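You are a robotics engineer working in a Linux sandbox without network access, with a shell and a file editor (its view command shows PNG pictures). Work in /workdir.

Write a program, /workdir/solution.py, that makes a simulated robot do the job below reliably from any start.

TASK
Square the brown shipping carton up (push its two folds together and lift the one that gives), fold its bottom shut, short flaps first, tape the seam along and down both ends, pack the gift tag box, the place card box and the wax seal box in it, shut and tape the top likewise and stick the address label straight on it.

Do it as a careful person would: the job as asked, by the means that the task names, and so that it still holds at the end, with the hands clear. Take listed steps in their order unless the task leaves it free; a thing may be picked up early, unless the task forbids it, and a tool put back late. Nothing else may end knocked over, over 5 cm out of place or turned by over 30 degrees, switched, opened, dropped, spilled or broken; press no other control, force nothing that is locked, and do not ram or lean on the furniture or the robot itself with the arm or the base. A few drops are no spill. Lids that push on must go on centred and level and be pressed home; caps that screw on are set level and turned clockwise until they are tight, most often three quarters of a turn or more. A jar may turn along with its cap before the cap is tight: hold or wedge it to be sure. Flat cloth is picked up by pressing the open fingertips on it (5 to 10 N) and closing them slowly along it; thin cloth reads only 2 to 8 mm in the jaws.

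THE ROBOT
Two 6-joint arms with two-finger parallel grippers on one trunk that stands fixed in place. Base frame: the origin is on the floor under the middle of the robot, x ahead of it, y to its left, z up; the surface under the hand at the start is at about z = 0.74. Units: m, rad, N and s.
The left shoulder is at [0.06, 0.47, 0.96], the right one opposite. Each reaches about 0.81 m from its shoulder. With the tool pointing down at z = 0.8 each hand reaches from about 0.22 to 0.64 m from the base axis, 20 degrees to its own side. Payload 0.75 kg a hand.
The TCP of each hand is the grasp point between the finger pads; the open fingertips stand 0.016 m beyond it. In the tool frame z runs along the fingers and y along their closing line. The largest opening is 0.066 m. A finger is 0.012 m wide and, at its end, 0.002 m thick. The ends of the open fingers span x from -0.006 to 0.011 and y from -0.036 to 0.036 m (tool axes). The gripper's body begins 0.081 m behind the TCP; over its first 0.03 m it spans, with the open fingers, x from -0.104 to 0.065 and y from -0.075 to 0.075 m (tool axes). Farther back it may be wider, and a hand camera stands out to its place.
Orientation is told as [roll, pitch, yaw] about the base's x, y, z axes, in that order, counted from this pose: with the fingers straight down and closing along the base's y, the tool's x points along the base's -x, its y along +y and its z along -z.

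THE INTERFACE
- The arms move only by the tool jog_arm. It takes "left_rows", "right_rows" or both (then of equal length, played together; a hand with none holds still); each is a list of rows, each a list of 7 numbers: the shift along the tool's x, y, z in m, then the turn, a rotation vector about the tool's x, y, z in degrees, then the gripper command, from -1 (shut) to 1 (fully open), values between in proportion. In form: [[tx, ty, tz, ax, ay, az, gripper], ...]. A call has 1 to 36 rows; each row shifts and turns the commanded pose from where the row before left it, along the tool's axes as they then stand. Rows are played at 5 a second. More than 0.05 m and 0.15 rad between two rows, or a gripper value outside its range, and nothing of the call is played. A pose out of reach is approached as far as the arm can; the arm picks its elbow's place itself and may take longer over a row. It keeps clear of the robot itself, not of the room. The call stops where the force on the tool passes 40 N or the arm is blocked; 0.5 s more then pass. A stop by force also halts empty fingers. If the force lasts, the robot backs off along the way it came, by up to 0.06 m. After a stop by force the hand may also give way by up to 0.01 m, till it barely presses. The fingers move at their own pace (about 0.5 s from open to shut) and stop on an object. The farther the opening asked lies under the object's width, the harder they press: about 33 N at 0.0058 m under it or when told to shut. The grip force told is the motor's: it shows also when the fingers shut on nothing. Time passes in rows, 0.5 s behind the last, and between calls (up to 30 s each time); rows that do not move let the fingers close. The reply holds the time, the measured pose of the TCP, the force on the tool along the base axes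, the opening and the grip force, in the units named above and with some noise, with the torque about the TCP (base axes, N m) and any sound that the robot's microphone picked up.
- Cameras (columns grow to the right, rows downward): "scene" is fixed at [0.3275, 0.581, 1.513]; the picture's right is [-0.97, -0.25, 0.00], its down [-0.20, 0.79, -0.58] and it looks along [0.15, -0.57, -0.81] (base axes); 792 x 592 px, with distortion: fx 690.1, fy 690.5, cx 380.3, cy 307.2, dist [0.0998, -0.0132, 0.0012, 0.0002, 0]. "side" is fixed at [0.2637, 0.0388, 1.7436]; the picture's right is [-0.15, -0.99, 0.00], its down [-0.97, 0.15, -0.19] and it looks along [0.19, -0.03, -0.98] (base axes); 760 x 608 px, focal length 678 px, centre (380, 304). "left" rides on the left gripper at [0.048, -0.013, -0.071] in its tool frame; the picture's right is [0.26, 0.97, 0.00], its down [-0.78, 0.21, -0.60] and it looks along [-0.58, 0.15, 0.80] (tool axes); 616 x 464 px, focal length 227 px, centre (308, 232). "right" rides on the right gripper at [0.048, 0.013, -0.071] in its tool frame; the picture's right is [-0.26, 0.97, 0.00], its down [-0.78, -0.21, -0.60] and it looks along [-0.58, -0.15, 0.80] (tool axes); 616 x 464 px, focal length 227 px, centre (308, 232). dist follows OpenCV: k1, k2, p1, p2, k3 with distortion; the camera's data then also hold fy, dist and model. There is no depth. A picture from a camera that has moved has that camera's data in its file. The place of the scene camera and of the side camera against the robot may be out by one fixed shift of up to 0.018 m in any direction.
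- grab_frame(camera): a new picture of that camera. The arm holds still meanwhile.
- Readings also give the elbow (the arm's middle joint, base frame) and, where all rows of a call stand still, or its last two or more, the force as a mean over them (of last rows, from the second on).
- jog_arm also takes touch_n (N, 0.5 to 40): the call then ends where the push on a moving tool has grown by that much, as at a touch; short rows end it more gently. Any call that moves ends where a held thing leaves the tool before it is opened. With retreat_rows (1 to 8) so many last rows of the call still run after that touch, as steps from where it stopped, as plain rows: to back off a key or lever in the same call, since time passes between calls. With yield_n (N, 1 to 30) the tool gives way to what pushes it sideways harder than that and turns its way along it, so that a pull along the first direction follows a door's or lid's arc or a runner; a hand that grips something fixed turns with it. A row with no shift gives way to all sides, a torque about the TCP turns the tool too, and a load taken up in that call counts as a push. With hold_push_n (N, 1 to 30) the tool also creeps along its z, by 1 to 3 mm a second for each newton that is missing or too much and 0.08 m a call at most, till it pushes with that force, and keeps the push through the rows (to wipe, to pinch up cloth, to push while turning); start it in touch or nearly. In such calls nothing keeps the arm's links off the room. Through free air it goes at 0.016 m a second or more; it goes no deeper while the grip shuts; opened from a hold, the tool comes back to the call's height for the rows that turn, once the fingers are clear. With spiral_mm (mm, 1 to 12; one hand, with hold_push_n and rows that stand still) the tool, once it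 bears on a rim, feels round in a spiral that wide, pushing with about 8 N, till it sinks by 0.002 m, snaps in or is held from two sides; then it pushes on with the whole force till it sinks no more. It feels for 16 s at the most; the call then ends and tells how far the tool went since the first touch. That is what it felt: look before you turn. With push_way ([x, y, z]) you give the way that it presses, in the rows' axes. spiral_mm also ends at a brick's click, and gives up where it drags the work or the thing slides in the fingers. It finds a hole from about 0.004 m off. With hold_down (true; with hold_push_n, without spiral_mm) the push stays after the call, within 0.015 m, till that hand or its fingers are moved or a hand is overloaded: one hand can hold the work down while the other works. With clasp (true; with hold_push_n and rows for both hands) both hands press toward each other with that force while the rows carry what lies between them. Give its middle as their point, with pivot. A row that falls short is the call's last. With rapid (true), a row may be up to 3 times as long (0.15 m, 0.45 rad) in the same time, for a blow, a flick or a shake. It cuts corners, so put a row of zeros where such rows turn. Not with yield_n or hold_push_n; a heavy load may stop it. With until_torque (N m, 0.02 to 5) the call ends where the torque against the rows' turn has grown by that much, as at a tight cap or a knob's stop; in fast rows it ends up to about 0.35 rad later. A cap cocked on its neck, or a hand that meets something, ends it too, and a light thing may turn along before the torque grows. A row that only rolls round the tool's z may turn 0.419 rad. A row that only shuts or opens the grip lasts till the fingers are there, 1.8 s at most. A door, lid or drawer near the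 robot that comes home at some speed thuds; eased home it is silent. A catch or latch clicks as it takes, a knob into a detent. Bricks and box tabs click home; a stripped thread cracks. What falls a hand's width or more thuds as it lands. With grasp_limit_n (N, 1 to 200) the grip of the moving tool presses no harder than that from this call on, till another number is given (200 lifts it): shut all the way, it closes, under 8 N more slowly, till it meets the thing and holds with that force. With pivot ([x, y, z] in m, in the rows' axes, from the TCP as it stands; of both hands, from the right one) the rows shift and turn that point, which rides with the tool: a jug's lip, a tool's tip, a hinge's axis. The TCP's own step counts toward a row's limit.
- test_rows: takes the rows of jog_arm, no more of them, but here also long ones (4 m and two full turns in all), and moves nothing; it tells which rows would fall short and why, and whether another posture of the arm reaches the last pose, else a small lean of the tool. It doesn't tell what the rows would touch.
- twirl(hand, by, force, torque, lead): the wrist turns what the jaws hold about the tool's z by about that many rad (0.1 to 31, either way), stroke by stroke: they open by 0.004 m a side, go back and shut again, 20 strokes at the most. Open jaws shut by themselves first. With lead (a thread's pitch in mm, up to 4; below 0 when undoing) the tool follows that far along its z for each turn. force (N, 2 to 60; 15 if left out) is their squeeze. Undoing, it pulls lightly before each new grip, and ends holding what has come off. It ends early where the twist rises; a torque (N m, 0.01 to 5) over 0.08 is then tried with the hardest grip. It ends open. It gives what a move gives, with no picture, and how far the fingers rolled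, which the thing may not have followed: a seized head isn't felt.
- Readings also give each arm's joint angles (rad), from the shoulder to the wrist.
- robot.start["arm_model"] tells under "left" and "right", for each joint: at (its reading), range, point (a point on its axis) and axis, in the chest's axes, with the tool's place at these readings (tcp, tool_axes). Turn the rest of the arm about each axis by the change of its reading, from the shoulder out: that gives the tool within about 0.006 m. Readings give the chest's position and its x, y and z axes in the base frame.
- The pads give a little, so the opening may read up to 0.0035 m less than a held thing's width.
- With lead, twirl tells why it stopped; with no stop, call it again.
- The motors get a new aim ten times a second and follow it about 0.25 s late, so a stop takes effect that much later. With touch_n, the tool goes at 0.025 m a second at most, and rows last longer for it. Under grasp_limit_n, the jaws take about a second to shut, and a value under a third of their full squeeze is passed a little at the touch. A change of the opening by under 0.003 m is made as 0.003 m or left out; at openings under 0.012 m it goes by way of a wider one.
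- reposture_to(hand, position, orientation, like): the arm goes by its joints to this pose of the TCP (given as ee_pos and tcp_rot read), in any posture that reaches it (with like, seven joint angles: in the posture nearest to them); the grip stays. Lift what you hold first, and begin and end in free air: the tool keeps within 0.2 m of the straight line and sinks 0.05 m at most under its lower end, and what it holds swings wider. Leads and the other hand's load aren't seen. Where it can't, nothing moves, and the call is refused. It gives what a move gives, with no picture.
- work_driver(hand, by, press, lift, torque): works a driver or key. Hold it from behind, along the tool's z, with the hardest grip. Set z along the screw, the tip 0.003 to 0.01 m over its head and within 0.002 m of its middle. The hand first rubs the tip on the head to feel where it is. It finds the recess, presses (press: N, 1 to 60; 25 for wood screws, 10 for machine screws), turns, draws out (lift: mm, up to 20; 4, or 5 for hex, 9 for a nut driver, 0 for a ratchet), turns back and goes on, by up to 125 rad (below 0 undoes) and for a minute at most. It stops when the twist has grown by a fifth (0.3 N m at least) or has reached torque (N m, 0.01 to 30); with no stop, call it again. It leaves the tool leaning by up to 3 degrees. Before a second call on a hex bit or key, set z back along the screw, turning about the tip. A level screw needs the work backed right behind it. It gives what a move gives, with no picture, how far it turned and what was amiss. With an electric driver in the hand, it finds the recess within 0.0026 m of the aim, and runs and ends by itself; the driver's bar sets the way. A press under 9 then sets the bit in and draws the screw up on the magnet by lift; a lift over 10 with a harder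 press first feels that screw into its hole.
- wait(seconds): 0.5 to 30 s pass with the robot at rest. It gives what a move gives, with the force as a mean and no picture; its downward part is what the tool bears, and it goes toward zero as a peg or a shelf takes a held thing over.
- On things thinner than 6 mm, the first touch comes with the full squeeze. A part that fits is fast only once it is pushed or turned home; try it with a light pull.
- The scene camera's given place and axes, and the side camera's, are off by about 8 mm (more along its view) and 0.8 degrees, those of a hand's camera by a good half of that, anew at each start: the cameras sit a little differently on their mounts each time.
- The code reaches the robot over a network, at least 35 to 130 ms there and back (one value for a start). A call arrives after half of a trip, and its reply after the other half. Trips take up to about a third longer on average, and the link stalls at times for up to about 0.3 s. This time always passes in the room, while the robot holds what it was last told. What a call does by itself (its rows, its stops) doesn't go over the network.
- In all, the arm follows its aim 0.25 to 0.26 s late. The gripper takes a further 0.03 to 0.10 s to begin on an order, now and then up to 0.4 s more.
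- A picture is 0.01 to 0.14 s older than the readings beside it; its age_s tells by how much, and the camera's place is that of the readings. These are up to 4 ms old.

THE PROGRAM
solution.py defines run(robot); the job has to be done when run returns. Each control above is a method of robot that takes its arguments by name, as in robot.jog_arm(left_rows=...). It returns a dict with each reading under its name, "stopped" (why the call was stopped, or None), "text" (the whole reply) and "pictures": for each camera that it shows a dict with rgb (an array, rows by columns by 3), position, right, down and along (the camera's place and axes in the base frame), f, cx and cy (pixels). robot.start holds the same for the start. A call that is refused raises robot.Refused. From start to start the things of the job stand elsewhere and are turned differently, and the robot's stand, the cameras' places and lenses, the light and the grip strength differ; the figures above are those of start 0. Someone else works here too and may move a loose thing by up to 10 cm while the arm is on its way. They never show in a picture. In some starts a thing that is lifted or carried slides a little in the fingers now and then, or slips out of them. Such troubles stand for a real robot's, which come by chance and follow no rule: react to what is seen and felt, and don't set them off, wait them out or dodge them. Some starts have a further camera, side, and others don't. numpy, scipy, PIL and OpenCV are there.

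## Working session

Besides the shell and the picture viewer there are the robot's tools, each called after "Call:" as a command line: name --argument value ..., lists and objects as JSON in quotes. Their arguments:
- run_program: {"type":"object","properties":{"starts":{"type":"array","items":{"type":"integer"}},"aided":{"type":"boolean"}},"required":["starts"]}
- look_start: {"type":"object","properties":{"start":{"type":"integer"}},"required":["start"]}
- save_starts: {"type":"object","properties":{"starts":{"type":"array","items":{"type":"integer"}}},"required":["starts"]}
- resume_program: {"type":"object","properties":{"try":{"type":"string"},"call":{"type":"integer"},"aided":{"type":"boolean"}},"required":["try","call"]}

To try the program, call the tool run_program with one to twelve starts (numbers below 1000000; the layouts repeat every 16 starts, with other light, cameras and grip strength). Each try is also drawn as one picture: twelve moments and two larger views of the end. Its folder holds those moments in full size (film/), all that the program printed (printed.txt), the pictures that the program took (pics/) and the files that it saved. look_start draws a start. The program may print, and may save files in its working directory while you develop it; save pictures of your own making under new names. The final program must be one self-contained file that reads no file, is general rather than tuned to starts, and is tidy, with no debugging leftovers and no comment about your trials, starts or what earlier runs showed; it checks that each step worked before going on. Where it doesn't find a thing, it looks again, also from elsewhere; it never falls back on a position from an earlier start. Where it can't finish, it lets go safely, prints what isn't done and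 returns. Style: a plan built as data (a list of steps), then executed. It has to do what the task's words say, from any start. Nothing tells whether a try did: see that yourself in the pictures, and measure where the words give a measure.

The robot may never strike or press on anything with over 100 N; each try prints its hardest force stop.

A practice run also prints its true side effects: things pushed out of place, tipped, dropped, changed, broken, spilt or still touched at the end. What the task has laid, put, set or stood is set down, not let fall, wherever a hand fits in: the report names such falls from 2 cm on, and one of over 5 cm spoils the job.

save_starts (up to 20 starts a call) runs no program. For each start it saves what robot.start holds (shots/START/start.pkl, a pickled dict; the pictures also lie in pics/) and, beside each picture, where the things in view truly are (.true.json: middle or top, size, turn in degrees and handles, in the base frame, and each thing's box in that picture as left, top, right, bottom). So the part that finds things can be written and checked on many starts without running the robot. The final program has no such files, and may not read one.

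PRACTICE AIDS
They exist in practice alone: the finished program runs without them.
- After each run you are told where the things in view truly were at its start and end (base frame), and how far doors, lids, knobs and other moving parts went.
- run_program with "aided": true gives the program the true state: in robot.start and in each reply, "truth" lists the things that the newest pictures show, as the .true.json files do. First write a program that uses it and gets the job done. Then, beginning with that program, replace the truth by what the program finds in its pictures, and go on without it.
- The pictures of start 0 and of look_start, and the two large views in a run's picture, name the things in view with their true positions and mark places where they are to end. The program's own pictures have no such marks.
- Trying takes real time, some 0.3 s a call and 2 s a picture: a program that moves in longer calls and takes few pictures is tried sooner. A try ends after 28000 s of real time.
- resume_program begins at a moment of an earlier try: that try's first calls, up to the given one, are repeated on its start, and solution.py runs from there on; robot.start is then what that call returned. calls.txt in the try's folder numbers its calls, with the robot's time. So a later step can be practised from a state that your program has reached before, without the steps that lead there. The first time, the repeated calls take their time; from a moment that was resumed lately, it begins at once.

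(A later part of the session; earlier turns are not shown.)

```bash
cd /workdir && ls && wc -l src/*
```

```text
__pycache__
bak
calib.pkl
dry.py
e.py
fitarm.py
fold.py
last
lib.py
mk
mont.py
offl.py
old
pics
runs
shots
solution.py
src
start0
t.py
truthlib.py
v
worlds.pkl
  138 src/a_geo.py
  189 src/b_vis.py
  302 src/c_rig.py
  322 src/d_models.py
   28 src/e_shapes.py
   92 src/f_cell.py
   53 src/k_fold.py
   58 src/l_tape.py
  131 src/z_dev.py
 1313 total
```

```bash
cd /workdir && cat src/a_geo.py src/b_vis.py
```

```text
import cv2
import numpy as np
from scipy.optimize import least_squares
from scipy.spatial.transform import Rotation

# ---------------------------------------------------------------- geometry

EX, EY, EZ = np.eye(3)
TABLE = 0.74
rad, deg = np.radians, np.degrees
norm = np.linalg.norm


class Trouble(Exception):
    """A step did not come off."""


def vec(*a):
    return np.array(a, float)


def unit(v):
    v = np.asarray(v, float)
    return v / norm(v)


def rot(v):
    """Rotation matrix of a rotation vector."""
    t = norm(v)
    if t < 1e-12:
        return np.eye(3)
    x, y, z = np.asarray(v) / t
    k = np.array([[0, -z, y], [z, 0, -x], [-y, x, 0]])
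    return np.eye(3) + np.sin(t) * k + (1 - np.cos(t)) * k @ k


def rotvec(R):
    return Rotation.from_matrix(R).as_rotvec()


def wrap(a, period=2 * np.pi):
    return (a + period / 2) % period - period / 2


def heading(a):
    return vec(np.cos(a), np.sin(a), 0)


def aim(z, x):
    """Axes whose z is as given and whose x lies as near as it can to the given one."""
    z = unit(z)
    x = unit(x - z * (z @ np.asarray(x, float)))
    return np.column_stack([x, np.cross(z, x), z])


class Pose:
    """A place and axes; pose @ pose chains them, pose(points) maps points outward. The pose of a hand may also tell
    with what force the hand is to push there."""
    push = np.zeros(3)

    def __init__(self, p=(0, 0, 0), R=np.eye(3)):
        self.p, self.R = np.array(p, float), np.array(R, float)

    def __matmul__(self, other):
        return Pose(self.p + self.R @ other.p, self.R @ other.R)

    def __call__(self, points):
        return np.asarray(points, float) @ self.R.T + self.p

    def __add__(self, shift):
        return Pose(self.p + shift, self.R)

    def inv(self):
        return Pose(-self.R.T @ self.p, self.R.T)

    def pushing(self, force):
        pose = Pose(self.p, self.R)
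        pose.push = np.array(force, float)
        return pose

    def toward(self, other, t):
        pose = Pose(self.p + t * (other.p - self.p), self.R @ rot(t * rotvec(self.R.T @ other.R)))
        return pose.pushing(self.push + t * (other.push - self.push))

    def gap(self, other):
        return norm(other.p - self.p), norm(rotvec(self.R.T @ other.R))


# ---------------------------------------------------------------- the arms' kinematics

SIDE = {"left": 1, "right": -1}
Q_LOW = vec(-3.054, -1.815, 0.035, -3.054, -1.832, -3.054)
Q_HIGH = vec(3.054, 1.221, 3.106, 3.054, 2.199, 3.054)
UPPER, CRANK, FORE, HAND = np.hypot(0.3, 0.06), np.arctan2(0.06, 0.3), 0.3, 0.2
DOWN = np.diag([-1.0, 1.0, -1.0])
FLANGE = np.array([[0, 0, 1], [0, 1, 0], [-1, 0, 0.0]])
TIP = vec(0.004, 0, 0.016)


def shoulder(hand):
    return vec(0.06, 0.47 * SIDE[hand], 0.96)


def chain(hand, q):
    """Points on the six joint axes, the axes and the pose of the TCP."""
    s, base = SIDE[hand], shoulder(hand)
    R1 = rot(-s * q[0] * EZ)
    elbow = base + R1 @ rot(q[1] * EY) @ vec(0.06, 0, 0.3)
    R3 = R1 @ rot((q[1] + q[2] - np.pi / 2) * EY)
    wrist = elbow + FORE * R3[:, 0]
    R4 = R3 @ rot(-s * q[3] * EX)
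    R6 = R4 @ rot(q[4] * EY) @ rot(-s * q[5] * EX)
    axes = [-s * EZ, R1[:, 1], R1[:, 1], -s * R3[:, 0], R4[:, 1], -s * R6[:, 0]]
    points = [base, base, elbow, wrist, wrist, wrist]
    return np.array(points), np.array(axes), Pose(wrist + HAND * R6[:, 0], R6 @ FLANGE)


def forward(hand, q):
    return chain(hand, q)[2]


def inverse(hand, pose, near):
    """Elbow-up joint angles for a pose, the nearest to `near` first; limits are not checked."""
    s = SIDE[hand]
    w = pose.p - HAND * pose.R[:, 2] - shoulder(hand)
    c = (w @ w - UPPER ** 2 - FORE ** 2) / (2 * UPPER * FORE)
    if abs(c) > 1:
        return []
    bend = np.arccos(c)
    q1 = -s * np.arctan2(w[1], w[0])
    q2 = np.arctan2(np.hypot(w[0], w[1]), w[2]) - np.arctan2(FORE * np.sin(bend), UPPER + FORE * c) - CRANK
    q3 = bend + CRANK
    M = (rot(-s * q1 * EZ) @ rot((q2 + q3 - np.pi / 2) * EY)).T @ pose.R @ FLANGE.T
    found = [vec(q1, q2, q3, -s * np.arctan2(k * M[1, 0], -k * M[2, 0]), k * np.arccos(np.clip(M[0, 0], -1, 1)),
                 -s * np.arctan2(k * M[0, 1], k * M[0, 2])) for k in (1, -1)]
    return sorted(found, key=lambda q: np.abs(q - near)[3:].sum())


# ---------------------------------------------------------------- pictures

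def camera_pose(picture):
    axes = np.column_stack([picture["right"], picture["down"], picture["along"]])
    return Pose(picture["position"], Rotation.from_matrix(axes).as_matrix())


class View:
    """A picture with its camera. Its features are log brightness, log green/red and log green/blue."""

    def __init__(self, name, picture, pose, white=(5.45, 0, 0.02)):
        self.name, self.pose, self.rgb = name, pose, np.asarray(picture["rgb"])
        self.f = vec(picture["f"], picture.get("fy", picture["f"]))
        self.c = vec(picture["cx"], picture["cy"])
        self.dist = picture.get("dist")
        self.size = vec(*self.rgb.shape[1::-1])
        self.hidden = np.zeros(self.rgb.shape[:2], np.uint8)
        self.log = log = np.log(cv2.GaussianBlur(self.rgb.astype(np.float32), (0, 0), 0.6) + 12)
        self.feat = np.dstack([log.mean(2), log[..., 1] - log[..., 0], log[..., 1] - log[..., 2]])
        self.balance(white)

    def balance(self, white):
        """Stacks the features, counted from those of the bare table, on the picture's own colours."""
        self.white, self.maps = white, {}
        self.stack = np.dstack([self.feat - np.float32(white), np.exp(self.log)])

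    def depth(self, points):
        return (np.asarray(points) - self.pose.p) @ self.pose.R[:, 2]

    def project(self, points, pose=None):
        pose = pose or self.pose
        X = (np.asarray(points, float) - pose.p) @ pose.R
        xy = X[..., :2] / np.maximum(X[..., 2:], 1e-3)
        if self.dist is not None:
            k1, k2, p1, p2, k3 = self.dist
            x, y = xy[..., 0], xy[..., 1]
            r2 = np.minimum(x * x + y * y, 2.0)
            k = 1 + r2 * (k1 + r2 * (k2 + r2 * k3))
            xy = np.stack([x * k + 2 * p1 * x * y + p2 * (r2 + 2 * x * x),
                           y * k + p1 * (r2 + 2 * y * y) + 2 * p2 * x * y], -1)
        return xy * self.f + self.c

    def inside(self, uv, margin=2):
        return ((uv > margin) & (uv < self.size - 1 - margin)).all(-1)

    def cover(self, solid, mask):
        """Paints a convex solid's shadow into a mask, and returns which of its corners go round it."""
        uv = np.float32(np.clip(self.project(solid), -4000, 4000))
        hull = cv2.convexHull(uv, returnPoints=False)[:, 0]
        cv2.fillConvexPoly(mask, np.int32(uv[hull] * 16), 1, shift=4)
        return hull

    def hide(self, solids):
        for solid in solids:
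            if self.depth(solid).min() > -0.005:
                self.cover(solid, self.hidden)

    def sample(self, uv, image=None):
        image = self.feat if image is None else image
        flat = uv.reshape(-1, 2).astype(np.float32)
        grid = np.vstack([flat, np.zeros((1000 - len(flat) % 1000, 2), np.float32)]).reshape(-1, 1000, 2)
        out = cv2.remap(image, grid[..., 0], grid[..., 1], cv2.INTER_LINEAR, borderMode=cv2.BORDER_REPLICATE)
        return out.reshape((-1,) + image.shape[2:])[:len(flat)].reshape(uv.shape[:-1] + image.shape[2:])

    def across(self, points, along, outward):
        """Where edge points lie in the picture, the edge's normal there, and pixels per metre along it."""
        uv = self.project(points)
        t = self.project(points + 1e-3 * along) - uv
        n = t[:, ::-1] * (-1, 1) / (norm(t, axis=1, keepdims=True) + 1e-12)
        k = ((self.project(points + 1e-3 * outward) - uv) * n).sum(1)
        return uv, n * np.where(k < 0, -1, 1)[:, None], np.abs(k) * 1e3

    def profile(self, uv, n, reach, image=None):
        """Half-pixel steps across an edge: the steps, what is seen there, and whether it is in the picture."""
        d = np.arange(-reach, reach + 0.01, 0.5)
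        line = uv[:, None] + d[None, :, None] * n[:, None]
        t = (n[:, ::-1] * (-1.5, 1.5))[:, None]
        return d, sum(self.sample(line + k * t, image) for k in (-1, 0, 1)) / 3, self.inside(line)


def peak(d, score):
    """Place and height of each row's highest score."""
    k = np.clip(score.argmax(1), 1, len(d) - 2)
    a, b, c = (score[np.arange(len(k)), k + j] for j in (-1, 0, 1))
    return d[k] + 0.5 * np.clip(0.5 * (a - c) / np.minimum(a - 2 * b + c, -1e-9), -1, 1), b * (b >= a) * (b >= c)


def along_lines(lines, step):
    """Points on (from, to, outward) lines, with the lines' directions and outward directions."""
    out = []
    for a, b, outward in lines:
        a, b = np.asarray(a, float), np.asarray(b, float)
        k = max(2, round(norm(b - a) / step))
        out.append([a + (b - a) * ((np.arange(k) + 0.5) / k)[:, None], np.tile(unit(b - a), (k, 1)),
                    np.tile(vec(*outward), (k, 1))])
    return [np.vstack(part) for part in zip(*out)]


def soften(r):
    """Residuals whose squares sum to a Cauchy loss."""
    return np.sign(r) * np.sqrt(np.log1p(r * r))


def table_grid(xs, ys, z):
    X, Y = np.meshgrid(xs, ys, indexing="ij")
    return np.stack([X, Y, np.full_like(X, z)], -1)


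# ---------------------------------------------------------------- the cutting mat, as a ruler for all cameras

MAT_HALF = vec(0.2, 0.22, 0)
MAT_RIM = along_lines([((k * 0.2, -0.22, 0), (k * 0.2, 0.22, 0), (k, 0, 0)) for k in (1, -1)]
                      + [((-0.2, k * 0.22, 0), (0.2, k * 0.22, 0), (0, k, 0)) for k in (1, -1)], 0.005)
MAT_GRID = along_lines([((x, -0.2, 0), (x, 0.2, 0), EX) for x in np.arange(-0.18, 0.18, 0.05)]
                       + [((-0.18, y, 0), (0.18, y, 0), EY) for y in np.arange(-0.2, 0.21, 0.05)], 0.01)


def find_mat(views):
    """Middle of the mat: the place that holds the most green and the least bare table."""
    grid = table_grid(np.arange(0.1, 1.0, 0.004), np.arange(-0.5, 0.5, 0.004), TABLE)
    score = np.zeros(grid.shape[:2], np.float32)
    for view in views:
        uv = view.project(grid)
        f = view.sample(uv)
        bare = (f[..., 0] > 4.9) & (np.abs(f[..., 1]) < 0.1) & (f[..., 2] < 0.15)
        score += ((f[..., 1] > 0.18) * 1.0 - bare) * view.inside(uv) / len(views)
    score = cv2.boxFilter(score, -1, (110, 100))
    return grid[np.unravel_index(score.argmax(), score.shape)] if score.max() > 0.08 else None


def mat_marks(view, mat, reach, grid):
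    """Points of the mat's rim or grid lines, with where they are seen and the normal there."""
    points, along, outward = MAT_GRID if grid else MAT_RIM
    points = points + mat
    uv, n, scale = view.across(points, along, outward)
    ok = view.inside(uv, 6 if grid else -reach) & (view.depth(points) > 0.03) & (scale > (300 if grid else 100))
    points, uv, n = points[ok], uv[ok], n[ok]
    if not len(points):
        return points, uv, n
    d, f, seen = view.profile(uv, n, reach + 3)
    if grid:
        a, mid, b = f[:, 2:-10], f[:, 6:-6], f[:, 10:-2]
        good = (np.minimum(a[..., 1], b[..., 1]) > 0.15) & (np.abs(a[..., 0] - b[..., 0]) < 0.12)
        score = (mid[..., 0] - 0.5 * (a[..., 0] + b[..., 0])) / 0.03
    else:
        a, b, light = f[:, :-12], f[:, 12:], np.exp(f[..., 0])
        good = ((a[..., 1] - b[..., 1] > 0.12) & (a[..., 1] > 0.1) & (b[..., 0] - a[..., 0] > 0.15)
                & (b[..., 2] < 0.17) & seen[:, :-12] & seen[:, 12:])
        score = (light[:, 7:-5] - light[:, 5:-7]) / 6
    off, height = peak(d[6:-6], score * good)
    return points[height > 1], (uv + off[:, None] * n)[height > 1], n[height > 1]


def table_white(view, mat):
    """The features of the bare table round the mat."""
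    points = mat + MAT_RIM[0] + 0.015 * MAT_RIM[2]
    uv = view.project(points)
    f = view.sample(uv)[view.inside(uv) & (view.depth(points) > 0.03)]
    f = f[(f[:, 0] > 4.6) & (np.abs(f[:, 1]) < 0.13) & (np.abs(f[:, 2]) < 0.16)]
    return np.median(f[f[:, 0] >= np.median(f[:, 0])], 0) if len(f) > 20 else view.white


def align_to_mat(view, mat, shift, turn, reaches):
    """Moves the view's camera so that the mat fits. Returns the fit's information matrix, or None."""
    given, x = view.pose, np.zeros(6)

    def moved(x):
        return Pose(given.p + x[:3], rot(x[3:]) @ given.R)

    def misses(x):
        return ((view.project(points, moved(x)) - uv) * n).sum(1)

    for reach in reaches:
        marks = [mat_marks(view, mat, reach, grid) for grid in ((False, True) if reach <= 3 else (False,))]
        points, uv, n = (np.vstack(part) for part in zip(*marks))
        if len(points) < 25:
            view.pose = given
            return None
        fit = least_squares(lambda x: np.r_[0.5 * soften(misses(x) / max(0.4, reach / 6)), x[:3] / shift, x[3:] / turn],
                            x, x_scale=[0.01] * 3 + [0.03] * 3, max_nfev=30)
        x = fit.x
        view.pose = moved(x)
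    if np.mean(np.abs(misses(x)) < 0.7) < 0.85:
        view.pose = given
        return None
    view.grid_marks = len(marks[-1][0])
    return fit.jac.T @ fit.jac
```

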